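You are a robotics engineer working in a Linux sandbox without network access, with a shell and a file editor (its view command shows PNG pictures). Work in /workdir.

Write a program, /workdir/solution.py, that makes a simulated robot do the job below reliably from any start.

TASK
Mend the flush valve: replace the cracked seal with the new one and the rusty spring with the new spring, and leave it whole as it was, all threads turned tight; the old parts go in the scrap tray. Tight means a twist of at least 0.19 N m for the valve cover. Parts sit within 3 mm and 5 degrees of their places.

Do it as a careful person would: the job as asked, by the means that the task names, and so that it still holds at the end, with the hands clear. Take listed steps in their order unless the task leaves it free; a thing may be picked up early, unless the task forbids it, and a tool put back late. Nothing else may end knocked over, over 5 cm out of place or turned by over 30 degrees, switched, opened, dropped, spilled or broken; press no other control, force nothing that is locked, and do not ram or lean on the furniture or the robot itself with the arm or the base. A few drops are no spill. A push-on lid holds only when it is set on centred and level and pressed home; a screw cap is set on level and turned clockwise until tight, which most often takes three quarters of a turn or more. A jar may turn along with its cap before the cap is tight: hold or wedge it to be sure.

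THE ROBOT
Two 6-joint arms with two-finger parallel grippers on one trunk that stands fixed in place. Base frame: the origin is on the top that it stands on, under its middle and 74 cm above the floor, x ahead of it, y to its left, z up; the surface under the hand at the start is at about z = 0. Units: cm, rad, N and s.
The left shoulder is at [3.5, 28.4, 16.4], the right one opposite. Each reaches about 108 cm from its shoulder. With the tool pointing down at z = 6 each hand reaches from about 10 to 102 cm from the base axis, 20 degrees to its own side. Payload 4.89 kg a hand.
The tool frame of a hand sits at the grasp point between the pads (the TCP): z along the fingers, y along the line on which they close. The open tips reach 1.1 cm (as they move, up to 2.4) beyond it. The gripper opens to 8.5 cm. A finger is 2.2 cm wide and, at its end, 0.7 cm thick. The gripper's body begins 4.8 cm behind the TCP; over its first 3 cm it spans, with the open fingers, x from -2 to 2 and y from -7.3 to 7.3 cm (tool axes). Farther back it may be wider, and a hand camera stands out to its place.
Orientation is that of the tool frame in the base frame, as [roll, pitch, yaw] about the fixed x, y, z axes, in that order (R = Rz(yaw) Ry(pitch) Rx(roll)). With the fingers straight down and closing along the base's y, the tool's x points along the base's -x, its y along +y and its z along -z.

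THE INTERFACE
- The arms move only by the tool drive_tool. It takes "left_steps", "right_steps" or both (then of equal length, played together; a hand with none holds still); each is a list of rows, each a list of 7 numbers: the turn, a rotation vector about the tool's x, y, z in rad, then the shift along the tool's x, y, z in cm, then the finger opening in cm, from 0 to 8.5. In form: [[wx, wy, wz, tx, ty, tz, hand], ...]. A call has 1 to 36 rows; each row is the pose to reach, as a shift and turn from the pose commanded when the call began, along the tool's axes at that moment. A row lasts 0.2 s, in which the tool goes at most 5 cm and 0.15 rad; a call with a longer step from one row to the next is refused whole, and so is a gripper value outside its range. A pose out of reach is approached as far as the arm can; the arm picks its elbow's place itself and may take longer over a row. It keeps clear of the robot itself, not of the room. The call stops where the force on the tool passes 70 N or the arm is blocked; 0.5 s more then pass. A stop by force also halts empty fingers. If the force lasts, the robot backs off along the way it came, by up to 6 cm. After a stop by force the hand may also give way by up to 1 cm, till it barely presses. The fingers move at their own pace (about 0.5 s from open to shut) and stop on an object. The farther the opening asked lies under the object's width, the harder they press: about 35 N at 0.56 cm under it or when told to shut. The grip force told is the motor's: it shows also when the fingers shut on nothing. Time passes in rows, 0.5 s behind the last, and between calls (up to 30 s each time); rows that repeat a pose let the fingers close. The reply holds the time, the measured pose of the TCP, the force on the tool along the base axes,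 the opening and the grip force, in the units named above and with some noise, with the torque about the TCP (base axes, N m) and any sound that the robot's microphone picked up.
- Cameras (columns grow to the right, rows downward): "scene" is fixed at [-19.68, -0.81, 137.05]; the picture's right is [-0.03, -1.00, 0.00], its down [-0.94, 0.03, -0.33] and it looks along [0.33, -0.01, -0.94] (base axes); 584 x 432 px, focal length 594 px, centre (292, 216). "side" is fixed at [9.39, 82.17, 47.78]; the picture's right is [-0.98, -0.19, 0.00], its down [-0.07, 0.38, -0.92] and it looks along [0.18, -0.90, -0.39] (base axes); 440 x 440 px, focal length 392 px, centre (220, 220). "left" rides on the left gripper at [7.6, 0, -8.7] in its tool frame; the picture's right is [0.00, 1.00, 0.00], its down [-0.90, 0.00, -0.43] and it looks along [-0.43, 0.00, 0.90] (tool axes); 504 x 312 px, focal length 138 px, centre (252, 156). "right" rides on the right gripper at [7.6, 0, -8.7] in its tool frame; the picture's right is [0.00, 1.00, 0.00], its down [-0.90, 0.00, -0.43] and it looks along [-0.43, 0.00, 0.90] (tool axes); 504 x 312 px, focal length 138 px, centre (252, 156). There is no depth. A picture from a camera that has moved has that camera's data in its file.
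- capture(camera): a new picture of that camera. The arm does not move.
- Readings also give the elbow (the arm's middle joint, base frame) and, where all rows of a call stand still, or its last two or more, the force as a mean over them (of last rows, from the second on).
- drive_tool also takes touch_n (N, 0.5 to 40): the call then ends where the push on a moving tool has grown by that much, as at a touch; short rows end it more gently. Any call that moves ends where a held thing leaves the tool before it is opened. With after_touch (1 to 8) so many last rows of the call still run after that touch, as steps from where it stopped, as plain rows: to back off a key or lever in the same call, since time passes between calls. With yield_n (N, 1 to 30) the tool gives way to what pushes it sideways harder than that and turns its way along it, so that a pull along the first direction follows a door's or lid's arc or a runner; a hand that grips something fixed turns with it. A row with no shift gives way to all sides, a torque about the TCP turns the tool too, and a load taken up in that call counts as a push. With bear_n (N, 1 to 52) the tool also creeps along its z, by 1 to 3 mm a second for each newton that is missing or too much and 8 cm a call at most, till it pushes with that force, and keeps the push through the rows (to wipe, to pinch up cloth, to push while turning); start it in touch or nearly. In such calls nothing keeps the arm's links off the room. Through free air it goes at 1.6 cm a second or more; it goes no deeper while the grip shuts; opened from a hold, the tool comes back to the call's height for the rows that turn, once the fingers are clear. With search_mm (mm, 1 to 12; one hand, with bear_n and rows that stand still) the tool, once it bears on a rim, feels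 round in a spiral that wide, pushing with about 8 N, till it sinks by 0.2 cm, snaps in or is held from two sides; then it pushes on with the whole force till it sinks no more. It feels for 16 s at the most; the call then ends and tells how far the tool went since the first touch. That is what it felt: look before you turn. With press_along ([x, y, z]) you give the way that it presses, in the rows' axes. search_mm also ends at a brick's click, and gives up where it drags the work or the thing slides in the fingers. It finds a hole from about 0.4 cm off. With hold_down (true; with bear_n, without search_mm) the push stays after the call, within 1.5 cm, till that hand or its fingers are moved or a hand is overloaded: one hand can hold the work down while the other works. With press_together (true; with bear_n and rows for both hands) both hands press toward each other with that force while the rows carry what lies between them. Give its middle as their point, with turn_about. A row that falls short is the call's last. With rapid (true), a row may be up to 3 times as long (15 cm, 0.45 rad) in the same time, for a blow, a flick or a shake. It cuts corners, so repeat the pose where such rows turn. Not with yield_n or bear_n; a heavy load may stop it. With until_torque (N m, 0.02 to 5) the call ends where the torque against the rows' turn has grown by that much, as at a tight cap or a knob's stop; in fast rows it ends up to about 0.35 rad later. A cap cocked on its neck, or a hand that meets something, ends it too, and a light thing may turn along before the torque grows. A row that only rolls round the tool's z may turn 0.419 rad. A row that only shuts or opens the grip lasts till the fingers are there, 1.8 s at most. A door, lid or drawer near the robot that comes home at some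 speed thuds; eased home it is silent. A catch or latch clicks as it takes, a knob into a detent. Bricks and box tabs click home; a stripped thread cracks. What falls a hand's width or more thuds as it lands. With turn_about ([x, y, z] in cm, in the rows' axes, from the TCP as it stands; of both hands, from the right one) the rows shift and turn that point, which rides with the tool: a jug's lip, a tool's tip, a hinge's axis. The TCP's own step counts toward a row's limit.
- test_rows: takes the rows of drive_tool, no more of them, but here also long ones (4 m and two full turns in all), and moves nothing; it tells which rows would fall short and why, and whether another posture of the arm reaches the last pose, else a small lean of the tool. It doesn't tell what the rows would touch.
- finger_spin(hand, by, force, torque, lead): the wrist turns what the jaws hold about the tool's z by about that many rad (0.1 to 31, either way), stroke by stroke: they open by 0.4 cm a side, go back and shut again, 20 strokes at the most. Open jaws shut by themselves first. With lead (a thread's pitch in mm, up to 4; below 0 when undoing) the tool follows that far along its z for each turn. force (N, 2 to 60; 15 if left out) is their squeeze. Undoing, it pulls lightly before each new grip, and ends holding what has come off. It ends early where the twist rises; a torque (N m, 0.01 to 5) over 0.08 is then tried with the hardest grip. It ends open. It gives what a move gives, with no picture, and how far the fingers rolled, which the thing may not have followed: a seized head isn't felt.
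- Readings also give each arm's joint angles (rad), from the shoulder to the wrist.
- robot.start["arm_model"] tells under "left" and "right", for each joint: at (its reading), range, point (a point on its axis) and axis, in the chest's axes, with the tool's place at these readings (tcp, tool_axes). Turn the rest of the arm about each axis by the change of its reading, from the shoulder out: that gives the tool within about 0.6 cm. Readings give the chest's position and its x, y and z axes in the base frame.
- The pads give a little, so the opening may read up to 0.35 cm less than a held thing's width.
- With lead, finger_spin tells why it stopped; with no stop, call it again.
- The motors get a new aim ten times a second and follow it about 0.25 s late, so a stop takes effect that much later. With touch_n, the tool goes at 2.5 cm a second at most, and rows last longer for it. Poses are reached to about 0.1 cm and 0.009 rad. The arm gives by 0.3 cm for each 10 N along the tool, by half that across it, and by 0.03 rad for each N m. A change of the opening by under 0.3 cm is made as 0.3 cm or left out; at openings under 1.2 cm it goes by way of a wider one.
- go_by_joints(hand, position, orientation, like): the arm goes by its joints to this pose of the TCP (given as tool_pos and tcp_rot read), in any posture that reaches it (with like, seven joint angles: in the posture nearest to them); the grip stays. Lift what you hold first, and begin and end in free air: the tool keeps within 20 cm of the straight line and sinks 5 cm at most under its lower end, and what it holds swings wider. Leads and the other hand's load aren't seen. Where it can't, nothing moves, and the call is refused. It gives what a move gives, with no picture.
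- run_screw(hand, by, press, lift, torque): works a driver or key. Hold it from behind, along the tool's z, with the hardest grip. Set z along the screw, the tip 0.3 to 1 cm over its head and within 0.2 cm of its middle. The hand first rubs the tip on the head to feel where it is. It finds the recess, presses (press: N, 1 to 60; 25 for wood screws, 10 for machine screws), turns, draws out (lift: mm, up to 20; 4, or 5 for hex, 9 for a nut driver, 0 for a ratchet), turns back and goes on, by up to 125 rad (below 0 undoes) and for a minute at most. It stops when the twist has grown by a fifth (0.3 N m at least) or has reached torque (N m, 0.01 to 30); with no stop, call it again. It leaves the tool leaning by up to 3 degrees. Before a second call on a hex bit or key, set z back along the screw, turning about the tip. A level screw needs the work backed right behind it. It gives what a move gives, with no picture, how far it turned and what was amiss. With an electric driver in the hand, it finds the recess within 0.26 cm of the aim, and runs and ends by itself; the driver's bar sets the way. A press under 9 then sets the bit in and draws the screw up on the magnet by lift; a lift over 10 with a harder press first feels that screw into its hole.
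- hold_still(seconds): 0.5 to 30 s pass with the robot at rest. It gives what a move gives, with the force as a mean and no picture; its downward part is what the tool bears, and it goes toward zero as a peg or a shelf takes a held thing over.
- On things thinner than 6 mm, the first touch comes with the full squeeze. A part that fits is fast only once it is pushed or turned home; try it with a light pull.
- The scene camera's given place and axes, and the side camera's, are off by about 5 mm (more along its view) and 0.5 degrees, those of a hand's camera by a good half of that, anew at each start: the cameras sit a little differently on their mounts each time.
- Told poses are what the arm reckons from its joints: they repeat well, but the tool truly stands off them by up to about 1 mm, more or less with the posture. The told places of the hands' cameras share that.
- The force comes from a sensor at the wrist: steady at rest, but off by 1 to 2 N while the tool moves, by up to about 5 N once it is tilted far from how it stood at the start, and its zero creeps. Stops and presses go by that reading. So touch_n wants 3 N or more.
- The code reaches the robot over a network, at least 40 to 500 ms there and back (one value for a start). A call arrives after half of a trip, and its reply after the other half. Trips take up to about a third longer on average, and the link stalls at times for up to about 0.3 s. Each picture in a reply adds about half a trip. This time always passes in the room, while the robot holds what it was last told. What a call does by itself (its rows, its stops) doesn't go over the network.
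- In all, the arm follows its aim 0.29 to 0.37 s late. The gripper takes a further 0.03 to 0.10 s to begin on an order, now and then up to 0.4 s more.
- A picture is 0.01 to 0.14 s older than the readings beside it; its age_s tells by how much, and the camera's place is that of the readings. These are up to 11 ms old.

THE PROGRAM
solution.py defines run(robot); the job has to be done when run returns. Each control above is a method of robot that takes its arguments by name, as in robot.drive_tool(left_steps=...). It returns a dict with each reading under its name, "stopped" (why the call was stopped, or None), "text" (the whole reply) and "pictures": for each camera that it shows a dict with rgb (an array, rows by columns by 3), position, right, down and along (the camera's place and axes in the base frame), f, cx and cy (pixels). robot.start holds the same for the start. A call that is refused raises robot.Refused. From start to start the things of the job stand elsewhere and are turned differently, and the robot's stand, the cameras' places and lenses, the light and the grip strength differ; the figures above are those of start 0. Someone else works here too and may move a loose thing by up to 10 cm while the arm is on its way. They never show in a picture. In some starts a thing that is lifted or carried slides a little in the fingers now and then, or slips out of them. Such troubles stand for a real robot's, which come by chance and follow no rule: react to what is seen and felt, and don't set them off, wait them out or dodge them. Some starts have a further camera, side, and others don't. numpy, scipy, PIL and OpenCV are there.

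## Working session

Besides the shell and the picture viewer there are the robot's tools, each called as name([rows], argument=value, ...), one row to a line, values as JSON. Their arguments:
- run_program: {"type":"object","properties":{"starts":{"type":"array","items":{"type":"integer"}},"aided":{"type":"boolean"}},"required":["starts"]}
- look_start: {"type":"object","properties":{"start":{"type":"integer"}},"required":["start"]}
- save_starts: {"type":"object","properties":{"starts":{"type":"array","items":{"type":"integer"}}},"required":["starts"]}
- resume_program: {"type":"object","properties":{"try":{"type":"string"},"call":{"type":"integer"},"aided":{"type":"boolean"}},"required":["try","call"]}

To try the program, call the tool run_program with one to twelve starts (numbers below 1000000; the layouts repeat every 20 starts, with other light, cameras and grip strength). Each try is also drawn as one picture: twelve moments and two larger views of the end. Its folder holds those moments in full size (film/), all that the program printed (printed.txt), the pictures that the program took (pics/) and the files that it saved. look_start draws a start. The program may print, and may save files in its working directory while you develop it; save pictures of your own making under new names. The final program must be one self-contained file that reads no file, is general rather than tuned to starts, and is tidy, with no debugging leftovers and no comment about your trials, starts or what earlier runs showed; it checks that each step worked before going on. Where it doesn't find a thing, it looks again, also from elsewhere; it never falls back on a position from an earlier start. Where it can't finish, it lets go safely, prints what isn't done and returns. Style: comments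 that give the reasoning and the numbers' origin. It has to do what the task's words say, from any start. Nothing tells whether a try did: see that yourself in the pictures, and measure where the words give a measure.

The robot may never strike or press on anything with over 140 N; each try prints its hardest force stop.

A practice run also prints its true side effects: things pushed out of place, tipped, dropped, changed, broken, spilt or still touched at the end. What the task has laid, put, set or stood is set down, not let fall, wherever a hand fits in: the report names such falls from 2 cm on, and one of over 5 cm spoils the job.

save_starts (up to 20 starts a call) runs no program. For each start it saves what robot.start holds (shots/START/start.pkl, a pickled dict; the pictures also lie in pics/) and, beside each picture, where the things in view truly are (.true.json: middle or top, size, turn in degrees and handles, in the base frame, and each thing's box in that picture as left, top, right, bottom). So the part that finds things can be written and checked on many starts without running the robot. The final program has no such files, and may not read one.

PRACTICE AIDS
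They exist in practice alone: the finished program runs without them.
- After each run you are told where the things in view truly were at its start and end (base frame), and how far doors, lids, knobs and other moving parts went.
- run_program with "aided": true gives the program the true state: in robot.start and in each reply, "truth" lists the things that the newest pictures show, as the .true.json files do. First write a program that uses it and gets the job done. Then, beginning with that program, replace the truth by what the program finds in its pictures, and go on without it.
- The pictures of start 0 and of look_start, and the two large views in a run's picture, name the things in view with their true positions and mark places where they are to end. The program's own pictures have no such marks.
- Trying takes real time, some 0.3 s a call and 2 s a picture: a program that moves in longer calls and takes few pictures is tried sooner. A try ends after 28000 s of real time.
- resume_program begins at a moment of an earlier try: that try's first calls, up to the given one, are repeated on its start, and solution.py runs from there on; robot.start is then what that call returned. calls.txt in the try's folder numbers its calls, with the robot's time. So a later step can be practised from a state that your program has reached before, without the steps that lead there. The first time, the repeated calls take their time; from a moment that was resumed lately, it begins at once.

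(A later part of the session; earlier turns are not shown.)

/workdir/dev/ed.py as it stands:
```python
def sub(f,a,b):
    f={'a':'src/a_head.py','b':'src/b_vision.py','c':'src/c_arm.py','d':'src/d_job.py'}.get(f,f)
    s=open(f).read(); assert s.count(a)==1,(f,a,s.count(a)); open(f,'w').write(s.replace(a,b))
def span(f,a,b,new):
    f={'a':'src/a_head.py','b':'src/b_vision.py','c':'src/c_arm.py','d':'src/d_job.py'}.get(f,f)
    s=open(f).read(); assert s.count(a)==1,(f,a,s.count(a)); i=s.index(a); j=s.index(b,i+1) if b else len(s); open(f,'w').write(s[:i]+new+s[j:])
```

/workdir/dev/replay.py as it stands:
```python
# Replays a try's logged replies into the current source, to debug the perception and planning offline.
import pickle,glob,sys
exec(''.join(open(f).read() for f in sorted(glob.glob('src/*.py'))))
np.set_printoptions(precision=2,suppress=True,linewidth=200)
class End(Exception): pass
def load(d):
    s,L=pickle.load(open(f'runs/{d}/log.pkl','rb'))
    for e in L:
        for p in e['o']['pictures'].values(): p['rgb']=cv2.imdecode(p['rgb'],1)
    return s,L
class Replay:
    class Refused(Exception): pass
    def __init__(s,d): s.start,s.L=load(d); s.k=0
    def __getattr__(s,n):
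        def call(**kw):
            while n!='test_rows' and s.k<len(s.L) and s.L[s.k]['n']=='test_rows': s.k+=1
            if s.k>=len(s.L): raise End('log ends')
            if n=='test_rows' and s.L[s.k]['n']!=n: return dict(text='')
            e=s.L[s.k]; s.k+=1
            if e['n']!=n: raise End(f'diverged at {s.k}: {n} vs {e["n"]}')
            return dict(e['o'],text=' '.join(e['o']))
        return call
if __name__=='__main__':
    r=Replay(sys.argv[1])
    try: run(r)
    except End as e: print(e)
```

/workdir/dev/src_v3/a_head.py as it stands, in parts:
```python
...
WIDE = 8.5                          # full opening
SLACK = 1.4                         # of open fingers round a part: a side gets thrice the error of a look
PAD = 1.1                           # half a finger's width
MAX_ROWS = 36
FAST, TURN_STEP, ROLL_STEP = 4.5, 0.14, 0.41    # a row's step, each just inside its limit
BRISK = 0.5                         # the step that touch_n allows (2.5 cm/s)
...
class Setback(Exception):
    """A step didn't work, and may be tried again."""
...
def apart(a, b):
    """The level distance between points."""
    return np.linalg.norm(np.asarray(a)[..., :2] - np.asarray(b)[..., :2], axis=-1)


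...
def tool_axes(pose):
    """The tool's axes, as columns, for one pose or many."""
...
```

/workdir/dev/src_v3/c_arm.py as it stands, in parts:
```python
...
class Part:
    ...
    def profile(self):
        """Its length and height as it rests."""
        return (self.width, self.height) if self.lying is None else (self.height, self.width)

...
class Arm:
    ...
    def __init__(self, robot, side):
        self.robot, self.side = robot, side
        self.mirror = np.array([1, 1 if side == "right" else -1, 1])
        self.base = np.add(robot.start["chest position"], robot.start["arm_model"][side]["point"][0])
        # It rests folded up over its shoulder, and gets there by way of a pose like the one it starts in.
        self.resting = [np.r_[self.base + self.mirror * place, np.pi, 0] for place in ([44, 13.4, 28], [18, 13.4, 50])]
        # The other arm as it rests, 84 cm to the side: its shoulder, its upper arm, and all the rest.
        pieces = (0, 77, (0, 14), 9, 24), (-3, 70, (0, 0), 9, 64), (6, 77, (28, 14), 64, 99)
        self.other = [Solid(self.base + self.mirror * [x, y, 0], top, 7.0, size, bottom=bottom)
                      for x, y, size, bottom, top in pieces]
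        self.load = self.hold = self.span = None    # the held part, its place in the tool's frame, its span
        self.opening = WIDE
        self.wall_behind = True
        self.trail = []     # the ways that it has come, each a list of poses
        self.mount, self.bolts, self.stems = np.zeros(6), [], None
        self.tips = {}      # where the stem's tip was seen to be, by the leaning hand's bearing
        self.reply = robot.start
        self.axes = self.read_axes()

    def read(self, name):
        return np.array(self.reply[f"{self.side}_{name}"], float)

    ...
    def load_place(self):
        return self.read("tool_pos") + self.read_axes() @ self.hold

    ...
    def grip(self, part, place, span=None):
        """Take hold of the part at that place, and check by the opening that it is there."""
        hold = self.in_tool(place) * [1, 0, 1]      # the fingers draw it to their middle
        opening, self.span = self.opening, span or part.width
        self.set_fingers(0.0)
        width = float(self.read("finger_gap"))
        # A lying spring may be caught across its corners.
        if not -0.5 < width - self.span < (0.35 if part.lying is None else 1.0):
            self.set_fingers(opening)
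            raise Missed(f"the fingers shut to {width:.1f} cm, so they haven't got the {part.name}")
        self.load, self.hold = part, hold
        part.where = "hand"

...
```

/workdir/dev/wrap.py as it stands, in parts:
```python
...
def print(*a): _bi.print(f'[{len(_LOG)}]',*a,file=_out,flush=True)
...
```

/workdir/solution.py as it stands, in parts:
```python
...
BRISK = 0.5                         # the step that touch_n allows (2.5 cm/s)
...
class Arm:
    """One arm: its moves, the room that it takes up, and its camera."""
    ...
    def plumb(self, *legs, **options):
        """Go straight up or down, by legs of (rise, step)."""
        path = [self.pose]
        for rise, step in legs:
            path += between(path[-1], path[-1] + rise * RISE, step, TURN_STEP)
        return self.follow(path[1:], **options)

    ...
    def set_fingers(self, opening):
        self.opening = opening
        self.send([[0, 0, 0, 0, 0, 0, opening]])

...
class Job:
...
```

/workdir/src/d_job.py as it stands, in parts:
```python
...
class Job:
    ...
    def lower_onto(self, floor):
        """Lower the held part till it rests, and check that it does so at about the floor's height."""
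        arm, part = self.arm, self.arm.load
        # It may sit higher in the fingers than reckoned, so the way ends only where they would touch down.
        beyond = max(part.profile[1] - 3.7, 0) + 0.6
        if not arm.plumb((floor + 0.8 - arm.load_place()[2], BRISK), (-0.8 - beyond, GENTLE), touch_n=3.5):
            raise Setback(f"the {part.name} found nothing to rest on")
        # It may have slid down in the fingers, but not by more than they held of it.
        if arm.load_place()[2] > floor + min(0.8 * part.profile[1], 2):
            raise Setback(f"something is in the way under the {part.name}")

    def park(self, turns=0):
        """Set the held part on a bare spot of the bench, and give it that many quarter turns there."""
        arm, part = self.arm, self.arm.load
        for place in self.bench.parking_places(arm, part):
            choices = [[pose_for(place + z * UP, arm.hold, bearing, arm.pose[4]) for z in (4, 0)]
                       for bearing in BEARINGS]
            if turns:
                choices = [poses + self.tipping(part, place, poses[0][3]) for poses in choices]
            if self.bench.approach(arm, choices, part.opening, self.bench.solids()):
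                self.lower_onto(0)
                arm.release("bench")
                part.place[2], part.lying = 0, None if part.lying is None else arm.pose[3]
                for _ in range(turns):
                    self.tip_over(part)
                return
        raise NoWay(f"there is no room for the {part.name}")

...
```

run_program(starts=[128,132,133,134,135,136,137,138,139,125,148,2008], aided=true)

```text
start 128: the program ran to its end; ended at 591 s after 384 calls; force stops 0; side effects: none; picture: runs/035_start128/film.png
truly, at the start (base frame, cm): new seal middle [21.5, -12.4, 0.5], turned 113.0 degrees; new spring middle [9.0, -7.3, 1.0], turned -109.0 degrees; valve cover middle [19.3, 0.0, 11.5], turned -90.0 degrees; push button middle [19.3, 0.0, 17.6], turned -90.0 degrees; scrap top [22.8, 27.0, 0.4], turned -90.0 degrees; leaflet middle [58.3, 11.0, 13.3], turned -96.0 degrees
truly, at the end (base frame, cm): new seal middle [19.3, 0.0, 9.0], turned -66.0 degrees; new spring middle [19.3, 0.0, 13.0], turned 45.0 degrees; valve cover middle [19.3, 0.0, 11.5], turned 102.0 degrees; push button middle [19.3, 0.0, 17.6], turned -90.0 degrees; cracked seal middle [22.6, 29.0, 0.9], turned 119.0 degrees; rusty spring middle [22.7, 23.6, 1.4], turned -126.0 degrees; scrap top [22.8, 27.0, 0.4], turned -90.0 degrees
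real 642 cpu 10 ['[384] The valve is mended.']

start 132: the program ran to its end; ended at 654 s after 406 calls; force stops 0; side effects: none; picture: runs/035_start132/film.png
truly, at the start (base frame, cm): new seal middle [9.3, -26.6, 0.5], turned 174.0 degrees; new spring middle [44.4, -13.5, 1.0], turned -155.0 degrees; valve cover middle [24.3, 5.0, 11.5], turned -90.0 degrees; push button middle [24.3, 5.0, 17.6], turned -90.0 degrees; scrap top [27.8, 32.0, 0.4], turned -90.0 degrees; leaflet middle [50.0, 17.5, 13.3], turned -89.0 degrees
truly, at the end (base frame, cm): new seal middle [24.3, 5.0, 9.0], turned -126.0 degrees; piston middle [24.4, 5.0, 10.2], turned 118.0 degrees; new spring middle [24.2, 5.1, 13.0], turned -5.0 degrees; spring retainer middle [24.3, 5.1, 14.5], turned -74.0 degrees; valve cover middle [24.3, 5.0, 11.5], turned 105.0 degrees; push button middle [24.3, 5.0, 17.6], turned -75.0 degrees; cracked seal middle [28.1, 31.3, 0.9], turned -46.0 degrees; rusty spring middle [28.1, 35.7, 1.4], turned -45.0 degrees; scrap top [27.8, 32.0, 0.4], turned -90.0 degrees
real 705 cpu 11 ['[406] The valve is mended.']

start 133: the program ran to its end; ended at 766 s after 384 calls; force stops 0; side effects: none; picture: runs/035_start133/film.png
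truly, at the start (base frame, cm): new seal middle [19.6, -25.0, 0.5], turned 27.0 degrees; new spring middle [26.4, -33.4, 1.0], turned 118.0 degrees; valve cover middle [19.3, -10.0, 11.5], turned -90.0 degrees; push button middle [19.3, -10.0, 17.6], turned -90.0 degrees; scrap top [22.8, 17.0, 0.4], turned -90.0 degrees; leaflet middle [51.7, -7.2, 13.3], turned -93.0 degrees
truly, at the end (base frame, cm): new seal middle [19.4, -10.0, 9.0], turned -124.0 degrees; new spring middle [19.3, -10.0, 13.0], turned -152.0 degrees; valve cover middle [19.3, -10.0, 11.5], turned 98.0 degrees; push button middle [19.3, -10.0, 17.6], turned -105.0 degrees; cracked seal middle [22.8, 17.8, 0.9], turned 136.0 degrees; rusty spring middle [22.8, 13.2, 1.4], turned -180.0 degrees; scrap top [22.8, 17.0, 0.4], turned -90.0 degrees
real 787 cpu 10 ['[384] The valve is mended.']

start 134: the program ran to its end; ended at 167 s after 126 calls; force stops 0; side effects: fv cover is still touched; picture: runs/035_start134/film.png
truly, at the start (base frame, cm): new seal middle [18.7, -9.9, 0.5], turned 37.0 degrees; new spring middle [9.0, -3.5, 1.0], turned 73.0 degrees; valve cover middle [19.3, 5.0, 11.5], turned -90.0 degrees; push button middle [19.3, 5.0, 17.6], turned -90.0 degrees; scrap top [22.8, 32.0, 0.4], turned -90.0 degrees; leaflet middle [54.4, 10.6, 13.3], turned -106.0 degrees
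truly, at the end (base frame, cm): new seal middle [18.7, -9.9, 0.5], turned 37.0 degrees; piston middle [19.3, 5.0, 10.2], turned -90.0 degrees; strainer middle [19.3, 5.0, 11.5], turned -90.0 degrees; new spring middle [9.0, -3.5, 1.0], turned 73.0 degrees; spring retainer middle [19.3, 5.0, 14.5], turned -90.0 degrees; valve cover middle [31.1, -17.1, 4.2], turned 62.0 degrees; push button middle [29.0, 17.0, 1.2], turned -90.0 degrees; cracked seal middle [19.3, 5.0, 9.0], turned -90.0 degrees; scrap top [22.8, 32.0, 0.4], turned -90.0 degrees; leaflet middle [54.4, 10.6, 13.3], turned -106.0 degrees
real 196 cpu 5 ['[126] Not done: the valve cover to the bench, the spring retainer to the bench, the rusty spring to the tray, the strainer to the bench, the piston to the bench, the cracked seal to the tray, the new seal to the stem, the piston to the stem, the strainer to the stem, the new spring to the stem, the spring retainer to the stem, the valve cover to the stem, the push button to the stem']

start 135: the program ran to its end; ended at 692 s after 411 calls; force stops 0; side effects: none; picture: runs/035_start135/film.png
truly, at the start (base frame, cm): new seal middle [5.0, 11.4, 0.5], turned 12.0 degrees; new spring middle [21.3, -7.3, 1.0], turned -84.0 degrees; valve cover middle [14.3, 5.0, 11.5], turned -90.0 degrees; push button middle [14.3, 5.0, 17.6], turned -90.0 degrees; scrap top [17.8, 32.0, 0.4], turned -90.0 degrees
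truly, at the end (base frame, cm): new seal middle [14.4, 5.0, 9.0], turned 27.0 degrees; new spring middle [14.3, 5.0, 13.0], turned -144.0 degrees; valve cover middle [14.3, 5.0, 11.5], turned 64.0 degrees; push button middle [14.3, 5.0, 17.6], turned -120.0 degrees; cracked seal middle [17.6, 31.2, 0.9], turned -45.0 degrees; rusty spring middle [17.8, 36.0, 1.4], turned -60.0 degrees; scrap top [17.8, 32.0, 0.4], turned -90.0 degrees
real 714 cpu 11 ['[411] The valve is mended.']

start 136: the program ran to its end; ended at 685 s after 365 calls; force stops 0; side effects: none; picture: runs/035_start136/film.png
truly, at the start (base frame, cm): new seal middle [25.6, 21.9, 0.5], turned -78.0 degrees; new spring middle [10.5, 8.3, 1.0], turned 60.0 degrees; valve cover middle [25.7, 5.0, 11.5], turned 90.0 degrees; push button middle [25.7, 5.0, 17.6], turned 90.0 degrees; scrap top [22.2, -22.0, 0.4], turned 90.0 degrees
truly, at the end (base frame, cm): new seal middle [25.7, 5.1, 9.0], turned -64.0 degrees; new spring middle [25.7, 5.0, 13.0], turned 108.0 degrees; valve cover middle [25.7, 5.0, 11.5], turned -88.0 degrees; push button middle [25.7, 5.0, 17.6], turned 90.0 degrees; cracked seal middle [22.1, -24.5, 0.9], turned 45.0 degrees; rusty spring middle [22.0, -18.8, 1.4], turned -76.0 degrees; scrap top [22.2, -22.0, 0.4], turned 90.0 degrees
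real 705 cpu 10 ['[365] The valve is mended.']

start 137: the program ran to its end; ended at 671 s after 415 calls; force stops 0; side effects: none; picture: runs/035_start137/film.png
truly, at the start (base frame, cm): new seal middle [18.2, -14.9, 0.5], turned 16.0 degrees; new spring middle [24.8, -10.5, 1.0], turned 25.0 degrees; valve cover middle [24.3, 0.0, 11.5], turned -90.0 degrees; push button middle [24.3, 0.0, 17.6], turned -90.0 degrees; scrap top [27.8, 27.0, 0.4], turned -90.0 degrees; leaflet middle [54.0, -12.1, 13.3], turned -87.0 degrees
truly, at the end (base frame, cm): new seal middle [24.4, 0.0, 9.0], turned -45.0 degrees; new spring middle [24.3, -0.1, 13.0], turned -7.0 degrees; valve cover middle [24.3, 0.0, 11.5], turned 62.0 degrees; push button middle [24.3, 0.0, 17.6], turned -60.0 degrees; cracked seal middle [28.0, 25.4, 0.9], turned -59.0 degrees; rusty spring middle [28.0, 31.0, 1.4], turned -46.0 degrees; scrap top [27.8, 27.0, 0.4], turned -90.0 degrees
real 696 cpu 11 ['[415] The valve is mended.']

start 138: the program ran to its end; ended at 715 s after 520 calls; force stops 0; side effects: none; picture: runs/035_start138/film.png
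truly, at the start (base frame, cm): new seal middle [25.6, -45.2, 0.5], turned -71.0 degrees; new spring middle [33.6, -19.9, 1.0], turned -167.0 degrees; valve cover middle [24.3, -15.0, 11.5], turned -90.0 degrees; push button middle [24.3, -15.0, 17.6], turned -90.0 degrees; scrap top [27.8, 12.0, 0.4], turned -90.0 degrees; leaflet middle [52.6, -21.5, 13.3], turned -106.0 degrees
truly, at the end (base frame, cm): new seal middle [24.4, -15.0, 9.0], turned 3.0 degrees; piston middle [24.4, -15.0, 10.2], turned -116.0 degrees; strainer middle [24.3, -15.1, 11.5], turned -178.0 degrees; new spring middle [24.3, -15.0, 13.0], turned -153.0 degrees; spring retainer middle [24.4, -15.0, 14.5], turned -117.0 degrees; valve cover middle [24.3, -15.0, 11.5], turned 104.0 degrees; push button middle [24.3, -15.0, 17.6], turned -105.0 degrees; cracked seal middle [28.0, 12.4, 0.9], turned -85.0 degrees; rusty spring middle [27.9, 7.9, 1.4], turned -55.0 degrees; scrap top [27.8, 12.0, 0.4], turned -90.0 degrees
real 795 cpu 14 ['[520] The valve is mended.']

start 139: the program ran to its end; ended at 718 s after 372 calls; force stops 0; side effects: none; picture: runs/035_start139/film.png
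truly, at the start (base frame, cm): new seal middle [6.7, -21.4, 0.5], turned -13.0 degrees; new spring middle [15.1, -24.5, 1.0], turned 59.0 degrees; valve cover middle [19.3, -15.0, 11.5], turned -90.0 degrees; push button middle [19.3, -15.0, 17.6], turned -90.0 degrees; scrap top [22.8, 12.0, 0.4], turned -90.0 degrees; leaflet middle [51.1, -28.2, 13.3], turned -103.0 degrees
truly, at the end (base frame, cm): new seal middle [19.3, -15.0, 9.0], turned 17.0 degrees; new spring middle [19.3, -15.0, 13.0], turned 90.0 degrees; valve cover middle [19.3, -15.0, 11.5], turned 102.0 degrees; push button middle [19.3, -15.0, 17.7], turned -75.0 degrees; cracked seal middle [22.8, 14.5, 0.9], turned -163.0 degrees; rusty spring middle [22.9, 8.2, 1.4], turned -164.0 degrees; scrap top [22.8, 12.0, 0.4], turned -90.0 degrees
real 782 cpu 10 ['[372] The valve is mended.']

start 125: the program ran to its end; ended at 736 s after 431 calls; force stops 0; side effects: none; picture: runs/035_start125/film.png
truly, at the start (base frame, cm): new seal middle [10.3, 9.6, 0.5], turned -32.0 degrees; new spring middle [5.0, -16.3, 1.0], turned -67.0 degrees; valve cover middle [19.3, 0.0, 11.5], turned -90.0 degrees; push button middle [19.3, 0.0, 17.6], turned -90.0 degrees; scrap top [22.8, 27.0, 0.4], turned -90.0 degrees; leaflet middle [58.6, -4.7, 13.3], turned -79.0 degrees
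truly, at the end (base frame, cm): new seal middle [19.4, 0.0, 9.0], turned 43.0 degrees; new spring middle [19.3, -0.1, 13.0], turned 113.0 degrees; valve cover middle [19.3, 0.0, 11.5], turned 75.0 degrees; push button middle [19.3, 0.0, 17.6], turned -74.0 degrees; cracked seal middle [23.0, 25.3, 0.9], turned -59.0 degrees; rusty spring middle [22.8, 31.0, 1.4], turned -76.0 degrees; scrap top [22.8, 27.0, 0.4], turned -90.0 degrees
real 746 cpu 11 ['[431] The valve is mended.']

start 148: the program ran to its end; ended at 646 s after 384 calls; force stops 0; side effects: none; picture: runs/035_start148/film.png
truly, at the start (base frame, cm): new seal middle [21.5, -12.4, 0.5], turned 113.0 degrees; new spring middle [9.0, -7.3, 1.0], turned -109.0 degrees; valve cover middle [19.3, 0.0, 11.5], turned -90.0 degrees; push button middle [19.3, 0.0, 17.6], turned -90.0 degrees; scrap top [22.8, 27.0, 0.4], turned -90.0 degrees; leaflet middle [58.3, 11.0, 13.3], turned -96.0 degrees
truly, at the end (base frame, cm): new seal middle [19.3, 0.0, 9.0], turned -81.0 degrees; new spring middle [19.3, 0.0, 13.0], turned 27.0 degrees; valve cover middle [19.3, 0.0, 11.5], turned 103.0 degrees; push button middle [19.3, 0.0, 17.6], turned -90.0 degrees; cracked seal middle [22.8, 29.0, 0.9], turned 120.0 degrees; rusty spring middle [22.8, 23.5, 1.4], turned -105.0 degrees; scrap top [22.8, 27.0, 0.4], turned -90.0 degrees
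real 660 cpu 10 ['[384] The valve is mended.']

start 2008: the program ran to its end; ended at 596 s after 390 calls; force stops 0; side effects: none; picture: runs/035_start2008/film.png
truly, at the start (base frame, cm): new seal middle [21.5, -12.4, 0.5], turned 113.0 degrees; new spring middle [9.0, -7.3, 1.0], turned -109.0 degrees; valve cover middle [19.3, 0.0, 11.5], turned -90.0 degrees; push button middle [19.3, 0.0, 17.6], turned -90.0 degrees; scrap top [22.8, 27.0, 0.4], turned -90.0 degrees; leaflet middle [58.3, 11.0, 13.3], turned -96.0 degrees
truly, at the end (base frame, cm): new seal middle [19.4, 0.0, 9.0], turned 68.0 degrees; new spring middle [19.3, 0.0, 13.0], turned 172.0 degrees; valve cover middle [19.3, 0.0, 11.5], turned 74.0 degrees; push button middle [19.3, 0.0, 17.6], turned -75.0 degrees; cracked seal middle [23.0, 24.5, 0.9], turned -59.0 degrees; rusty spring middle [22.8, 31.0, 1.4], turned -75.0 degrees; scrap top [22.8, 27.0, 0.4], turned -90.0 degrees
real 672 cpu 11 ['[390] The valve is mended.']
```

```bash
cd /workdir && cp dev/final_v3.py solution.py; cut -c1-130 runs/035_start134/log.txt | head -20; python dev/show.py 035_start134 58 80 "valve cover" | cut -c1-300; grep Setback runs/035_*/log.txt | grep -v 134 | cut -c14-130
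```

```text
[35] The push button is on the bench.
[66] Setback: something is in the way under the valve cover.
[71] Setback: something is in the way under the valve cover.
[76] Setback: something is in the way under the valve cover.
[81] Setback: something is in the way under the valve cover.
[86] Setback: something is in the way under the valve cover.
[91] Setback: something is in the way under the valve cover.
[96] Setback: something is in the way under the valve cover.
[101] Setback: something is in the way under the valve cover.
[106] Setback: something is in the way under the valve cover.
[111] Setback: something is in the way under the valve cover.
[111] Giving up: the valve cover can't be brought to the bench.
[116] Setback: something is in the way under the valve cover.
[121] Setback: something is in the way under the valve cover.
[126] Setback: something is in the way under the valve cover.
[126] Not done: the valve cover to the bench, the spring retainer to the bench, the rusty spring to the tray, the strainer to the 
58 90s regrip_cover/roll  (19.22 5.07 14.37) y1.25 F(0.1 -0.3 0.1) T(0.03 0.01 -0.01) g 6.96 0.1   valve cov(19.3 5.0 12.0)-172
59 92s grip/set_fingers  (19.28 5.05 14.42) y1.25 F(3.4 -1.9 0.2) T(0.00 0.08 0.00) g 5.6 29.6   valve cov(19.3 5.0 12.0)-172
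60 96s unscrew/roll  (19.25 5.05 14.46) y0.78 F(3.2 -1.5 -0.4) T(-0.16 -0.15 -0.03) g 5.6 29.4   valve cov(19.3 5.0 12.1)160
61 97s plumb/follow touch_n=8 (19.21 5.06 15.17) y0.78 F(0.9 -0.5 -2.8) T(0.08 0.13 -0.01) g 5.6 29.7   valve cov(19.2 5.1 12.8)160
62 102s plumb/follow touch_n=15 (19.18 5.03 25.66) y0.78 F(0.8 -0.3 -2.8) T(0.06 0.12 -0.03) g 5.56 30.0   valve cov(19.2 5.1 20.8)155
65 108s move/follow  (31.04 -17.02 10.49) y-0.78 F(0.8 0.1 -2.0) T(-0.02 0.10 0.03) g 5.56 29.5   valve cov(31.1 -17.0 5.6)66
66 110s plumb/follow touch_n=3.5 (31.04 -16.98 9.03) y-0.78 F(0.1 -0.3 -2.1) T(0.05 0.01 0.01) g 5.56 29.8 STOP row 6: touch  valve cov(31.1 -17.0 4.2)66
67 110s move/follow  (31.06 -16.97 9.07) y-0.78 F(0.3 -0.2 -2.4) T(0.04 0.03 0.01) g 5.56 29.5   valve cov(31.1 -17.0 4.2)66
70 113s move/follow  (30.99 -17.07 10.46) y-0.79 F(0.1 0.1 -2.9) T(-0.01 0.03 0.00) g 5.56 29.9   valve cov(31.0 -17.1 5.6)66
71 114s plumb/follow touch_n=3.5 (30.95 -17.08 9.00) y-0.79 F(0.2 0.7 -2.5) T(-0.11 0.03 0.00) g 5.56 29.5 STOP row 5: touch  valve cov(31.0 -17.1 4.2)66
72 115s move/follow  (30.96 -17.07 9.03) y-0.79 F(0.5 0.4 -2.2) T(-0.07 0.08 0.02) g 5.56 29.3   valve cov(31.0 -17.1 4.2)66
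75 117s move/follow  (31.09 -17.05 10.46) y-0.79 F(0.0 0.3 -3.0) T(-0.04 -0.01 -0.04) g 5.56 29.9   valve cov(31.1 -17.1 5.6)66
76 119s plumb/follow touch_n=3.5 (31.05 -17.07 9.00) y-0.79 F(0.2 0.3 -2.5) T(-0.03 0.03 0.00) g 5.56 29.3 STOP row 6: touch  valve cov(31.1 -17.1 4.2)66
77 120s move/follow  (31.06 -17.06 9.03) y-0.79 F(0.1 0.3 -2.6) T(-0.03 0.02 0.02) g 5.56 29.4   valve cov(31.1 -17.1 4.2)66
80 122s move/follow  (31.11 -17.02 10.49) y-0.79 F(0.5 0.6 -2.5) T(-0.08 0.07 -0.03) g 5.56 29.5   valve cov(31.2 -17.1 5.7)66
t125/log.txt:[367] Setback: the fingers shut to 0.0 cm, so they haven't got the push button.
t128/log.txt:[234] Setback: the new spring isn't where it was.
t132/log.txt:[179] Setback: the left hand has no room to grip the new seal.
t133/log.txt:[162] Setback: the new seal isn't where it was.
t137/log.txt:[146] Setback: the piston has slipped out of the fingers.
t137/log.txt:[243] Setback: the strainer isn't where it was.
t138/log.txt:[65] Setback: the valve cover has slipped out of the fingers.
t138/log.txt:[160] Setback: the valve cover is nowhere to be seen.
t148/log.txt:[210] Setback: the strainer isn't where it was.
```

```bash
cd /workdir && python dev/show.py 035_start138 62 200 "valve cover" | grep -v "fixed_views" | grep "capture\|^6[2-6]" | cut -c1-150 | head -30; timeout 250 python dev/blobs.py 035_start138 66 100 | cut -c1-150 | head -50
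```

```text
62 100s plumb/follow touch_n=15 (24.29 -14.98 25.60) y0.35 F(0.2 0.4 -2.0) T(-0.02 0.04 0.01) g 5.6 25.4   valve cov(24.3 -15.0 23.2)160
65 102s move/follow  (24.44 -15.94 33.65) y0.25 F(-0.3 0.5 0.5) T(-0.04 -0.02 0.01) g 0.0 19.2 STOP row 4: the held thing left the tool {'heard': 'thu
66 103s release/set_fingers  (24.44 -15.97 33.64) y0.25 F(-0.4 0.5 0.3) T(-0.03 -0.04 0.01) g 6.92 0.2   valve cov(24.3 -15.0 12.1)159
72 capture right attempt/lies_well/locate/leads/look_down/look valve cov(24.3 -15.0 12.1)159
79 capture right attempt/lies_well/locate/look_down/look valve cov(24.3 -15.0 12.1)159
84 capture right attempt/lies_well/locate/look_down/look valve cov(24.3 -15.0 12.1)159
89 capture right attempt/lies_well/locate/look_down/look valve cov(24.3 -15.0 12.1)159
94 capture right attempt/lies_well/locate/look_down/look valve cov(24.3 -15.0 12.1)159
99 capture right attempt/lies_well/locate/leads/sweep/look_down/look valve cov(24.3 -15.0 12.1)159
106 capture right attempt/lies_well/locate/leads/sweep/look_down/look valve cov(24.3 -15.0 12.1)159
113 capture right attempt/lies_well/locate/look_down/look valve cov(24.3 -15.0 12.1)159
118 capture right attempt/lies_well/locate/leads/sweep/look_down/look valve cov(24.3 -15.0 12.1)159
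125 capture right attempt/lies_well/locate/leads/sweep/look_down/look valve cov(24.3 -15.0 12.1)159
132 capture right attempt/lies_well/locate/leads/sweep/look_down/look valve cov(24.3 -15.0 12.1)159
139 capture right attempt/lies_well/locate/leads/sweep/look_down/look valve cov(24.3 -15.0 12.1)159
146 capture right attempt/lies_well/locate/leads/sweep/look_down/look valve cov(24.3 -15.0 12.1)159
153 capture right attempt/lies_well/locate/leads/sweep/look_down/look valve cov(24.3 -15.0 12.1)159
160 capture right attempt/lies_well/locate/look_down/look valve cov(24.3 -15.0 12.1)159
174 capture left attempt/gauge/look valve cov(24.3 -15.0 12.1)159
177 capture left attempt/gauge/look valve cov(24.3 -15.0 12.1)159
180 capture left attempt/gauge/look valve cov(24.3 -15.0 12.1)159
183 capture left attempt/gauge/look valve cov(24.3 -15.0 12.1)159
188 capture left attempt/take_off/grip_on_stem/look valve cov(24.3 -15.0 12.1)159
72 valve cover eye [ 24.15 -16.39  33.99] near [ 24.42 -15.96] 24 shown 0.0 mask 0.0
74 valve cover eye [ 45.82 -39.87 111.42] near [ 24.31 -14.98] 55 shown 0.0 mask 0.0
74 valve cover eye [  7.55 107.62  41.67] near [ 24.31 -14.98] 55 shown 0.0 mask 0.0
79 valve cover eye [ 4.81 -9.92 24.99] near [ 24.42 -15.96] 13 shown 0.0 mask 0.0
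79 valve cover eye [ 4.81 -9.92 24.99] near [ 4.56 -9.35] 14 shown False mask False
84 valve cover eye [ -7.24 -11.69  24.98] near [ 24.42 -15.96] 13 shown 0.0 mask 0.0
84 valve cover eye [ -7.24 -11.69  24.98] near [ -7.57 -11.29] 14 shown False mask False
89 valve cover eye [14.72 -7.39 25.06] near [ 24.42 -15.96] 13 shown 0.0 mask 0.0
89 valve cover eye [14.72 -7.39 25.06] near [14.63 -6.81] 14 shown 0.0 mask 0.0
94 valve cover eye [ 8.64  1.78 24.99] near [ 24.42 -15.96] 13 shown 0.0 mask 0.0
94 valve cover eye [ 8.64  1.78 24.99] near [9.12 1.95] 14 shown False mask False
```

```bash
cd /workdir && python - <<'EOF'
exec(open('dev/ed.py').read())
span('d','''        # It may have slid down in the fingers, but not by more''','''    def park(''','''        # It may have slid down in the fingers. By most of what they held, that takes a second try to believe.
        early, before = arm.load_place()[2] - floor, arm.early
        arm.early = early
        if early > 0.8 * min(part.profile[1], 3.7) and abs(early - before) > 0.3:
            self.bench.bare[apart(self.bench.ground, arm.pose) < part.width] = False
            raise Setback(f"something is in the way under the {part.name}")

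''')
sub('c','''        self.opening = WIDE
        self.wall_behind''','''        self.early = 0.0    # how far over the floor the held part last touched down
        self.opening = WIDE
        self.wall_behind''')
sub('c','self.load, self.hold = part, hold','self.load, self.hold, self.early = part, hold, 0.0')
EOF
grep -n "3\.7" src/*.py | cut -c1-160; cat dev/slides.py; timeout 500 python dev/slides.py runs/02[019]_* runs/03[045]_* 2>&1 | cut -c1-170 | tail -40
```

```text
src/c_arm.py:54:        a pad's length (3.7 cm) under its top. Its axis halves the pads 0.6 cm up, at a ring's middle.
src/c_arm.py:58:        return corner + np.array([ahead, 0, -max(0.2 + rise, self.profile[1] - 3.7)]) @ tool_axes([0, 0, 0, 0, lean])
src/d_job.py:26:        solids += [Solid(middle + side * 3.7 * heading(yaw + np.pi / 2), 6.7, 1.2, (0.5, 5), yaw, bottom=3.7, bevel=1.2)
src/d_job.py:448:        entry[:3] -= tool_axes(low)[:, 2] * (min(part.profile[1] - rise, 3.7) + 1.5) / np.cos(lean)
src/d_job.py:493:        beyond = max(part.profile[1] - 3.7, 0) + 0.6
src/d_job.py:499:        if early > 0.8 * min(part.profile[1], 3.7) and abs(early - before) > 0.3:
import pickle,sys,numpy as np
from scipy.spatial.transform import Rotation
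np.set_printoptions(precision=2,suppress=True,linewidth=250)
for d in sys.argv[1:]:
    s,L=pickle.load(open(f'{d}/log.pkl','rb')); last=None; n=0
    for k,e in enumerate(L,1):
        o=e['o']
        if e['n']!='drive_tool': continue
        sd='left' if 'left_steps' in e['kw'] else 'right'
        if e['kw'][sd+'_steps'][-1][6]>0: last=None; continue
        p=np.array(o[sd+'_tool_pos']); R=Rotation.from_euler('xyz',o[sd+'_tcp_rot']).as_matrix()
        T={t['name']:t for t in o.get('truth',[]) if 'centre' in t}
        if 'left the tool' in (o['stopped'] or ''): print(d,k,o['time_s'],'SLIP',last and last[0],o['stopped'][:20],p,o.get('heard'),last and last[0] in T and (T[last[0]]['centre'],T[last[0]]['size'])); last=None; continue
        if not T: continue
        if last is None:
            nm=min(T,key=lambda m:np.linalg.norm(T[m]['centre']-p-R@[-1,0,2])); n+=1
        else: nm=last[0]
        if nm not in T: continue
        q=(T[nm]['centre']-p)@R
        if last is not None and np.linalg.norm(q-last[1])>0.2: print(d,k,o['time_s'],e['st'][-2:],nm,'tool',q-last[1],'world',R@(q-last[1]),T[nm]['size'])
        last=nm,q
    print(d,'grips',n)
runs/035_start125 419 715.8 ['plumb', 'follow'] push button tool [-0.02 -0.01 -0.56] world [ 0.02 -0.01  0.56] [3.4, 3.4, 2.3]
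runs/035_start125 420 716.9 ['move', 'follow'] push button tool [ 0.01 -0.    0.58] world [-0.01 -0.01 -0.58] [3.4, 3.4, 2.3]
runs/035_start125 grips 28
runs/035_start128 372 571.5 ['plumb', 'follow'] push button tool [-0.01  0.02 -0.48] world [-0.01 -0.02  0.48] [3.4, 3.4, 2.3]
runs/035_start128 373 572.4 ['move', 'follow'] push button tool [-0.04 -0.12  0.52] world [-0.01  0.13 -0.52] [3.4, 3.4, 2.3]
runs/035_start128 grips 26
runs/035_start132 394 633.4 ['plumb', 'follow'] push button tool [ 0.01  0.07 -0.52] world [-0.01 -0.07  0.52] [3.4, 3.4, 2.3]
runs/035_start132 395 634.3 ['move', 'follow'] push button tool [-0.03 -0.04  0.53] world [-0.01  0.05 -0.53] [3.4, 3.4, 2.3]
runs/035_start132 grips 26
runs/035_start133 372 741.7 ['plumb', 'follow'] push button tool [-0.03  0.03 -0.41] world [-0.04 -0.01  0.41] [3.4, 3.4, 2.3]
runs/035_start133 373 743.0 ['move', 'follow'] push button tool [-0.02 -0.03  0.59] world [-0.    0.04 -0.59] [3.4, 3.4, 2.3]
runs/035_start133 grips 26
runs/035_start134 62 102.3 ['plumb', 'follow'] valve cover tool [ 0.05 -0.01  2.49] world [ 0.03  0.04 -2.49] [5.6, 5.5, 8.3]
runs/035_start134 grips 6
runs/035_start135 399 672.5 ['plumb', 'follow'] push button tool [-0.02  0.06 -0.52] world [-0.03  0.06  0.52] [3.4, 3.4, 2.3]
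runs/035_start135 400 673.6 ['move', 'follow'] push button tool [ 0.04 -0.03  0.6 ] world [-0.01 -0.05 -0.6 ] [3.4, 3.4, 2.3]
runs/035_start135 grips 27
runs/035_start136 353 663.6 ['plumb', 'follow'] push button tool [ 0.02  0.11 -0.46] world [-0.1   0.04  0.46] [3.4, 3.4, 2.3]
runs/035_start136 354 664.9 ['move', 'follow'] push button tool [ 0.08 -0.15  0.61] world [ 0.09 -0.14 -0.61] [3.4, 3.4, 2.3]
runs/035_start136 grips 26
runs/035_start137 146 243.3 SLIP piston stopped in row 20 (l [24.12 -0.38 21.75] None ([24.3, 0.0, 10.2], [3.7, 3.5, 1.4])
runs/035_start137 403 652.6 ['plumb', 'follow'] push button tool [-0.02  0.01 -0.53] world [-0.    0.03  0.53] [3.4, 3.4, 2.3]
runs/035_start137 404 653.6 ['move', 'follow'] push button tool [ 0.02 -0.01  0.62] world [ 0.   -0.03 -0.62] [3.4, 3.4, 2.3]
runs/035_start137 grips 27
runs/035_start138 65 101.5 SLIP valve cover stopped in row 4 (ri [ 24.44 -15.94  33.65] thud ([24.3, -15.0, 12.1], [5.6, 5.5, 8.3])
runs/035_start138 229 283.4 ['move', 'follow'] rusty spring tool [ 0.02  0.   -0.22] world [-0.    0.12  0.19] [1.9, 1.8, 2.0]
runs/035_start138 508 697.3 ['plumb', 'follow'] push button tool [-0.03  0.01 -0.44] world [-0.02  0.01  0.44] [3.4, 3.4, 2.3]
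runs/035_start138 509 698.2 ['move', 'follow'] push button tool [0.03 0.03 0.52] world [ 0.   -0.04 -0.52] [3.4, 3.4, 2.3]
runs/035_start138 grips 28
runs/035_start139 91 187.1 ['move', 'follow'] rusty spring tool [ 0.05 -0.25 -0.1 ] world [0.25 0.02 0.11] [1.9, 1.8, 2.0]
runs/035_start139 140 290.7 ['move', 'follow'] cracked seal tool [ 0.07 -0.22 -0.06] world [ 0.22 -0.02  0.09] [4.0, 3.8, 1.0]
runs/035_start139 360 693.5 ['plumb', 'follow'] push button tool [ 0.01 -0.01 -0.47] world [ 0.01 -0.    0.47] [3.4, 3.4, 2.3]
runs/035_start139 361 694.8 ['move', 'follow'] push button tool [ 0.02 -0.01  0.47] world [ 0.02  0.   -0.47] [3.4, 3.4, 2.3]
runs/035_start139 grips 26
runs/035_start148 372 623.9 ['plumb', 'follow'] push button tool [ 0.01  0.02 -0.53] world [ 0.   -0.02  0.53] [3.4, 3.4, 2.3]
runs/035_start148 373 625.0 ['move', 'follow'] push button tool [-0.07  0.04  0.59] world [-0.08 -0.02 -0.59] [3.4, 3.4, 2.3]
runs/035_start148 grips 26
runs/035_start2008 378 578.2 ['plumb', 'follow'] push button tool [-0.01 -0.   -0.64] world [0.01 0.01 0.64] [3.4, 3.4, 2.3]
runs/035_start2008 379 579.1 ['move', 'follow'] push button tool [0.08 0.05 0.6 ] world [-0.09 -0.03 -0.6 ] [3.4, 3.4, 2.3]
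runs/035_start2008 grips 26
```

```bash
cd /workdir && python - <<'EOF'
exec(open('dev/ed.py').read())
sub('a','''PAD = 1.1                           # half a finger's width
''','''PAD = 1.1                           # half a finger's width
PAD_LENGTH = 3.7
''')
sub('c',"a pad's length (3.7 cm) under","a pad's length under")
sub('c','''        return corner + np.array([ahead, 0, -max(0.2 + rise, self.profile[1] - 3.7)]) @ tool_axes([0, 0, 0, 0, lean])''','''        below = max(0.2 + rise, self.profile[1] - PAD_LENGTH)
        return corner + np.array([ahead, 0, -below]) @ tool_axes([0, 0, 0, 0, lean])''')
sub('d','rise, 3.7) + 1.5','rise, PAD_LENGTH) + 1.5')
sub('d','part.profile[1] - 3.7, 0)','part.profile[1] - PAD_LENGTH, 0)')
sub('d','min(part.profile[1], 3.7) and','min(part.profile[1], PAD_LENGTH) and')
EOF
timeout 550 python dev/slides.py runs/01[6789]_* runs/02[019]_* runs/03[045]_* 2>&1 | grep -v "grips\|SLIP" | python -c "
import sys,re,numpy as np
for l in sys.stdin:
    w=np.array(re.search(r'world \[(.*?)\]',l).group(1).split(),float)
    if 'push button' in l and abs(w[2])<0.75: continue
    if np.linalg.norm(w)>0.45: print(l[5:].strip()[:150])
" | head -40
```

```text
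017_start14 57 108.7 ['take_off', 'plumb'] valve cover tool [-0.03  0.03  1.64] world [-0.   -0.04 -1.64] [5.6, 5.5, 8.3]
017_start3 205 466.1 ['approach', 'move'] new spring tool [-0.33 -0.08  0.38] world [-0.02  0.08 -0.5 ] [1.9, 1.8, 2.0]
017_start3 246 547.5 ['pick_up', 'move'] valve cover tool [0.13 0.11 3.45] world [-0.13 -0.11 -3.45] [5.6, 5.5, 8.3]
017_start7 138 268.6 ['approach', 'move'] new seal tool [-0.34 -0.05  0.38] world [-0.02  0.05 -0.51] [4.0, 3.8, 1.0]
019_start30 59 104.8 ['_mv', 'move'] valve cover tool [-0.02  0.08  0.47] world [-0.08 -0.04 -0.47] [5.6, 5.5, 8.3]
019_start41 304 591.4 ['_mv', 'move'] valve cover tool [ 0.28 -0.07  0.39] world [ 0.07 -0.   -0.48] [5.6, 5.5, 8.3]
020_start53 57 97.5 ['take_off', 'plumb'] valve cover tool [-0.08  0.05  1.76] world [-0.04 -0.09 -1.76] [5.6, 5.5, 8.3]
021_start66 170 323.4 ['approach', 'move'] new seal tool [-0.45 -0.05  0.39] world [-0.01  0.13 -0.58] [4.0, 3.8, 1.0]
029_start80 187 369.7 ['_mv', 'move'] new seal tool [-0.34 -0.08  0.37] world [ 0.07  0.06 -0.5 ] [4.0, 3.8, 1.0]
030_start93 59 108.8 ['_mv', 'move'] valve cover tool [-0.   -0.04  0.49] world [ 0.04  0.   -0.49] [5.6, 5.5, 8.3]
030_start93 187 338.4 ['_mv', 'move'] piston tool [-0.51  0.09  0.51] world [-0.09 -0.09 -0.71] [3.7, 3.5, 1.4]
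035_start134 62 102.3 ['plumb', 'follow'] valve cover tool [ 0.05 -0.01  2.49] world [ 0.03  0.04 -2.49] [5.6, 5.5, 8.3]
```

```bash
cd /workdir && grep -n "PAD_LENGTH\|\.early" src/*.py | cut -c1-150 && cat > dev/x8.py <<'EOF'

# dev only: lets cover and button slide down in the fingers, unknown to the program
_done=set()
def _slide(arm,key,less=0.0):
    if key in _done or arm.load.lean: return
    _done.add(key)
    rng=np.random.default_rng(int(arm.robot.start['pictures']['scene']['rgb'].sum())+len(_done))
    s=rng.uniform(1.0,3.2) if arm.load.height>5 else rng.uniform(0.4,1.0)
    print('SLIDE',key,round(s,2)); part,arm.load=arm.load,None
    arm.set_fingers(part.opening); arm.plumb((s-less,BRISK)); arm.set_fingers(0.0); arm.load=part
_un=Job.unscrew
def _u(self): _un(self); _slide(self.arm,'off',0.8)
Job.unscrew=_u
_pu=Job.pick_up
_g=Arm.grip
import sys as _s
def _gr(self,part,place,span=None):
    _g(self,part,place,span)
    if _s._getframe(1).f_code.co_name=='pick_up': _slide(self,part.name)
Arm.grip=_gr
EOF
timeout 200 python dev/fake2.py 0 3; cat src/*.py dev/x8.py dev/wrap.py > solution.py
```

```text
src/a_head.py:43:PAD_LENGTH = 3.7
src/c_arm.py:58:        below = max(0.2 + rise, self.profile[1] - PAD_LENGTH)
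src/c_arm.py:80:        self.early = 0.0    # how far over the floor the held part last touched down
src/c_arm.py:196:        self.load, self.hold, self.early = part, hold, 0.0
src/d_job.py:448:        entry[:3] -= tool_axes(low)[:, 2] * (min(part.profile[1] - rise, PAD_LENGTH) + 1.5) / np.cos(lean)
src/d_job.py:493:        beyond = max(part.profile[1] - PAD_LENGTH, 0) + 0.6
src/d_job.py:497:        early, before = arm.load_place()[2] - floor, arm.early
src/d_job.py:498:        arm.early = early
src/d_job.py:499:        if early > 0.8 * min(part.profile[1], PAD_LENGTH) and abs(early - before) > 0.3:
0 0 t 418 cpu 2 []
1 0 t 425 cpu 2 []
2 0 t 443 cpu 2 []
```

run_program(starts=[134,140,141,142,143,144,146,147], aided=true)

```text
start 134: the program ran to its end; ended at 772 s after 511 calls; force stops 0; side effects: none; picture: runs/036_start134/film.png
truly, at the start (base frame, cm): new seal middle [18.7, -9.9, 0.5], turned 37.0 degrees; new spring middle [9.0, -3.5, 1.0], turned 73.0 degrees; valve cover middle [19.3, 5.0, 11.5], turned -90.0 degrees; push button middle [19.3, 5.0, 17.6], turned -90.0 degrees; scrap top [22.8, 32.0, 0.4], turned -90.0 degrees; leaflet middle [54.4, 10.6, 13.3], turned -106.0 degrees
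truly, at the end (base frame, cm): new seal middle [19.4, 5.0, 9.0], turned -9.0 degrees; new spring middle [19.2, 5.0, 13.0], turned -3.0 degrees; valve cover middle [19.3, 5.0, 11.5], turned 52.0 degrees; push button middle [19.3, 5.0, 17.6], turned -120.0 degrees; cracked seal middle [23.0, 29.5, 0.9], turned -60.0 degrees; rusty spring middle [23.0, 35.7, 1.4], turned 17.0 degrees; scrap top [22.8, 32.0, 0.4], turned -90.0 degrees
real 1007 cpu 9 ['[511] The valve is mended.']

start 140: the program ran to its end; ended at 989 s after 546 calls; force stops 0; side effects: none; picture: runs/036_start140/film.png
truly, at the start (base frame, cm): new seal middle [9.9, -20.9, 0.5], turned 164.0 degrees; new spring middle [16.2, -30.9, 1.0], turned -36.0 degrees; valve cover middle [19.3, 0.0, 11.5], turned -90.0 degrees; push button middle [19.3, 0.0, 17.6], turned -90.0 degrees; scrap top [22.8, 27.0, 0.4], turned -90.0 degrees; leaflet middle [44.5, -13.8, 13.3], turned -108.0 degrees
truly, at the end (base frame, cm): new seal middle [19.3, 0.0, 9.0], turned -93.0 degrees; valve cover middle [19.3, 0.0, 11.5], turned -25.0 degrees; push button middle [19.3, 0.0, 17.6], turned -75.0 degrees; cracked seal middle [22.7, 28.1, 0.9], turned 176.0 degrees; rusty spring middle [22.7, 23.5, 1.4], turned -122.0 degrees; scrap top [22.8, 27.0, 0.4], turned -90.0 degrees
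real 1243 cpu 9 ['[546] The valve is mended.']

start 141: the program ran to its end; ended at 784 s after 488 calls; force stops 0; side effects: none; picture: runs/036_start141/film.png
truly, at the start (base frame, cm): new seal middle [10.0, -22.8, 0.5], turned 114.0 degrees; new spring middle [29.9, -14.7, 1.0], turned 59.0 degrees; valve cover middle [24.3, -5.0, 11.5], turned -90.0 degrees; push button middle [24.3, -5.0, 17.6], turned -90.0 degrees; scrap top [27.8, 22.0, 0.4], turned -90.0 degrees; leaflet middle [58.8, -12.0, 13.3], turned -91.0 degrees
truly, at the end (base frame, cm): new seal middle [24.4, -5.0, 9.0], turned -125.0 degrees; new spring middle [24.3, -5.0, 13.0], turned 178.0 degrees; valve cover middle [24.3, -5.0, 11.5], turned -5.0 degrees; push button middle [24.3, -5.0, 17.6], turned -120.0 degrees; cracked seal middle [27.7, 23.1, 0.9], turned -172.0 degrees; rusty spring middle [27.9, 18.6, 1.4], turned -135.0 degrees; scrap top [27.8, 22.0, 0.4], turned -90.0 degrees
real 1024 cpu 8 ['[488] The valve is mended.']

start 142: the program ran to its end; ended at 819 s after 562 calls; force stops 0; side effects: none; picture: runs/036_start142/film.png
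truly, at the start (base frame, cm): new seal middle [34.9, -26.9, 0.5], turned 67.0 degrees; new spring middle [22.5, -40.6, 1.0], turned 78.0 degrees; valve cover middle [24.3, -15.0, 11.5], turned -90.0 degrees; push button middle [24.3, -15.0, 17.6], turned -90.0 degrees; scrap top [27.8, 12.0, 0.4], turned -90.0 degrees; leaflet middle [58.0, -16.8, 13.3], turned -82.0 degrees
truly, at the end (base frame, cm): new seal middle [24.4, -15.0, 9.0], turned -173.0 degrees; piston middle [24.4, -15.0, 10.2], turned -88.0 degrees; strainer middle [24.4, -15.0, 11.5], turned -75.0 degrees; new spring middle [24.3, -15.0, 13.0], turned 92.0 degrees; spring retainer middle [24.3, -15.1, 14.5], turned 179.0 degrees; valve cover middle [24.3, -15.0, 11.5], turned 157.0 degrees; push button middle [24.3, -15.0, 17.6], turned -90.0 degrees; cracked seal middle [28.0, 14.3, 0.9], turned -164.0 degrees; rusty spring middle [27.8, 8.2, 1.4], turned -165.0 degrees; scrap top [27.8, 12.0, 0.4], turned -90.0 degrees
real 987 cpu 11 ['[562] The valve is mended.']

start 143: the program ran to its end; ended at 735 s after 449 calls; force stops 0; side effects: none; picture: runs/036_start143/film.png
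truly, at the start (base frame, cm): new seal middle [22.9, -21.9, 0.5], turned -173.0 degrees; new spring middle [28.3, -28.7, 1.0], turned 44.0 degrees; valve cover middle [19.3, -10.0, 11.5], turned -90.0 degrees; push button middle [19.3, -10.0, 17.6], turned -90.0 degrees; scrap top [22.8, 17.0, 0.4], turned -90.0 degrees; leaflet middle [48.9, -9.9, 13.3], turned -84.0 degrees
truly, at the end (base frame, cm): new seal middle [19.3, -10.0, 9.0], turned 22.0 degrees; new spring middle [19.3, -10.0, 13.0], turned 145.0 degrees; valve cover middle [19.3, -10.0, 11.5], turned 67.0 degrees; push button middle [19.3, -10.0, 17.6], turned -105.0 degrees; cracked seal middle [22.9, 17.9, 0.9], turned 118.0 degrees; rusty spring middle [22.8, 13.2, 1.4], turned 179.0 degrees; scrap top [22.8, 17.0, 0.4], turned -90.0 degrees
real 931 cpu 8 ['[449] The valve is mended.']

start 144: the program ran to its end; ended at 988 s after 516 calls; force stops 0; side effects: none; picture: runs/036_start144/film.png
truly, at the start (base frame, cm): new seal middle [20.3, -23.4, 0.5], turned 17.0 degrees; new spring middle [24.5, -14.3, 1.0], turned 16.0 degrees; valve cover middle [19.3, 0.0, 11.5], turned -90.0 degrees; push button middle [19.3, 0.0, 17.6], turned -90.0 degrees; scrap top [22.8, 27.0, 0.4], turned -90.0 degrees; leaflet middle [50.6, 12.2, 13.3], turned -74.0 degrees
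truly, at the end (base frame, cm): new seal middle [19.3, 0.0, 9.0], turned 151.0 degrees; new spring middle [19.3, 0.1, 13.0], turned 61.0 degrees; valve cover middle [19.3, 0.0, 11.5], turned 35.0 degrees; push button middle [19.3, 0.0, 17.6], turned -75.0 degrees; cracked seal middle [22.6, 29.0, 0.9], turned 121.0 degrees; rusty spring middle [22.5, 23.7, 1.4], turned -105.0 degrees; scrap top [22.8, 27.0, 0.4], turned -90.0 degrees
real 1191 cpu 8 ['[516] The valve is mended.']

start 146: the program ran to its end; ended at 799 s after 485 calls; force stops 0; side effects: none; picture: runs/036_start146/film.png
truly, at the start (base frame, cm): new seal middle [23.6, -16.8, 0.5], turned -63.0 degrees; new spring middle [13.3, -19.3, 1.0], turned 30.0 degrees; valve cover middle [19.3, -5.0, 11.5], turned -90.0 degrees; push button middle [19.3, -5.0, 17.6], turned -90.0 degrees; scrap top [22.8, 22.0, 0.4], turned -90.0 degrees; leaflet middle [51.2, 1.3, 13.3], turned -78.0 degrees
truly, at the end (base frame, cm): new seal middle [19.3, -4.9, 9.0], turned 12.0 degrees; new spring middle [19.3, -5.0, 13.0], turned 1.0 degrees; valve cover middle [19.3, -5.0, 11.5], turned 7.0 degrees; push button middle [19.3, -5.0, 17.6], turned -90.0 degrees; cracked seal middle [22.5, 24.2, 0.9], turned 119.0 degrees; rusty spring middle [22.9, 18.5, 1.4], turned -122.0 degrees; scrap top [22.8, 22.0, 0.4], turned -90.0 degrees
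real 1049 cpu 8 ['[485] The valve is mended.']

start 147: the program ran to its end; ended at 838 s after 480 calls; force stops 0; side effects: none; picture: runs/036_start147/film.png
truly, at the start (base frame, cm): new seal middle [21.3, -20.4, 0.5], turned 22.0 degrees; new spring middle [28.8, -28.7, 1.0], turned -166.0 degrees; valve cover middle [24.3, -10.0, 11.5], turned -90.0 degrees; push button middle [24.3, -10.0, 17.6], turned -90.0 degrees; scrap top [27.8, 17.0, 0.4], turned -90.0 degrees; leaflet middle [60.0, -6.4, 13.3], turned -105.0 degrees; scrap tray middle [27.8, 17.0, 1.5], turned -90.0 degrees
truly, at the end (base frame, cm): new seal middle [24.4, -9.9, 9.0], turned -128.0 degrees; new spring middle [24.4, -9.9, 13.0], turned -52.0 degrees; valve cover middle [24.3, -10.0, 11.5], turned 13.0 degrees; push button middle [24.3, -10.0, 17.6], turned -75.0 degrees; cracked seal middle [27.8, 17.5, 0.9], turned -162.0 degrees; rusty spring middle [27.6, 13.5, 1.4], turned -163.0 degrees; scrap top [27.8, 17.0, 0.4], turned -90.0 degrees
real 1037 cpu 9 ['[480] The valve is mended.']
```

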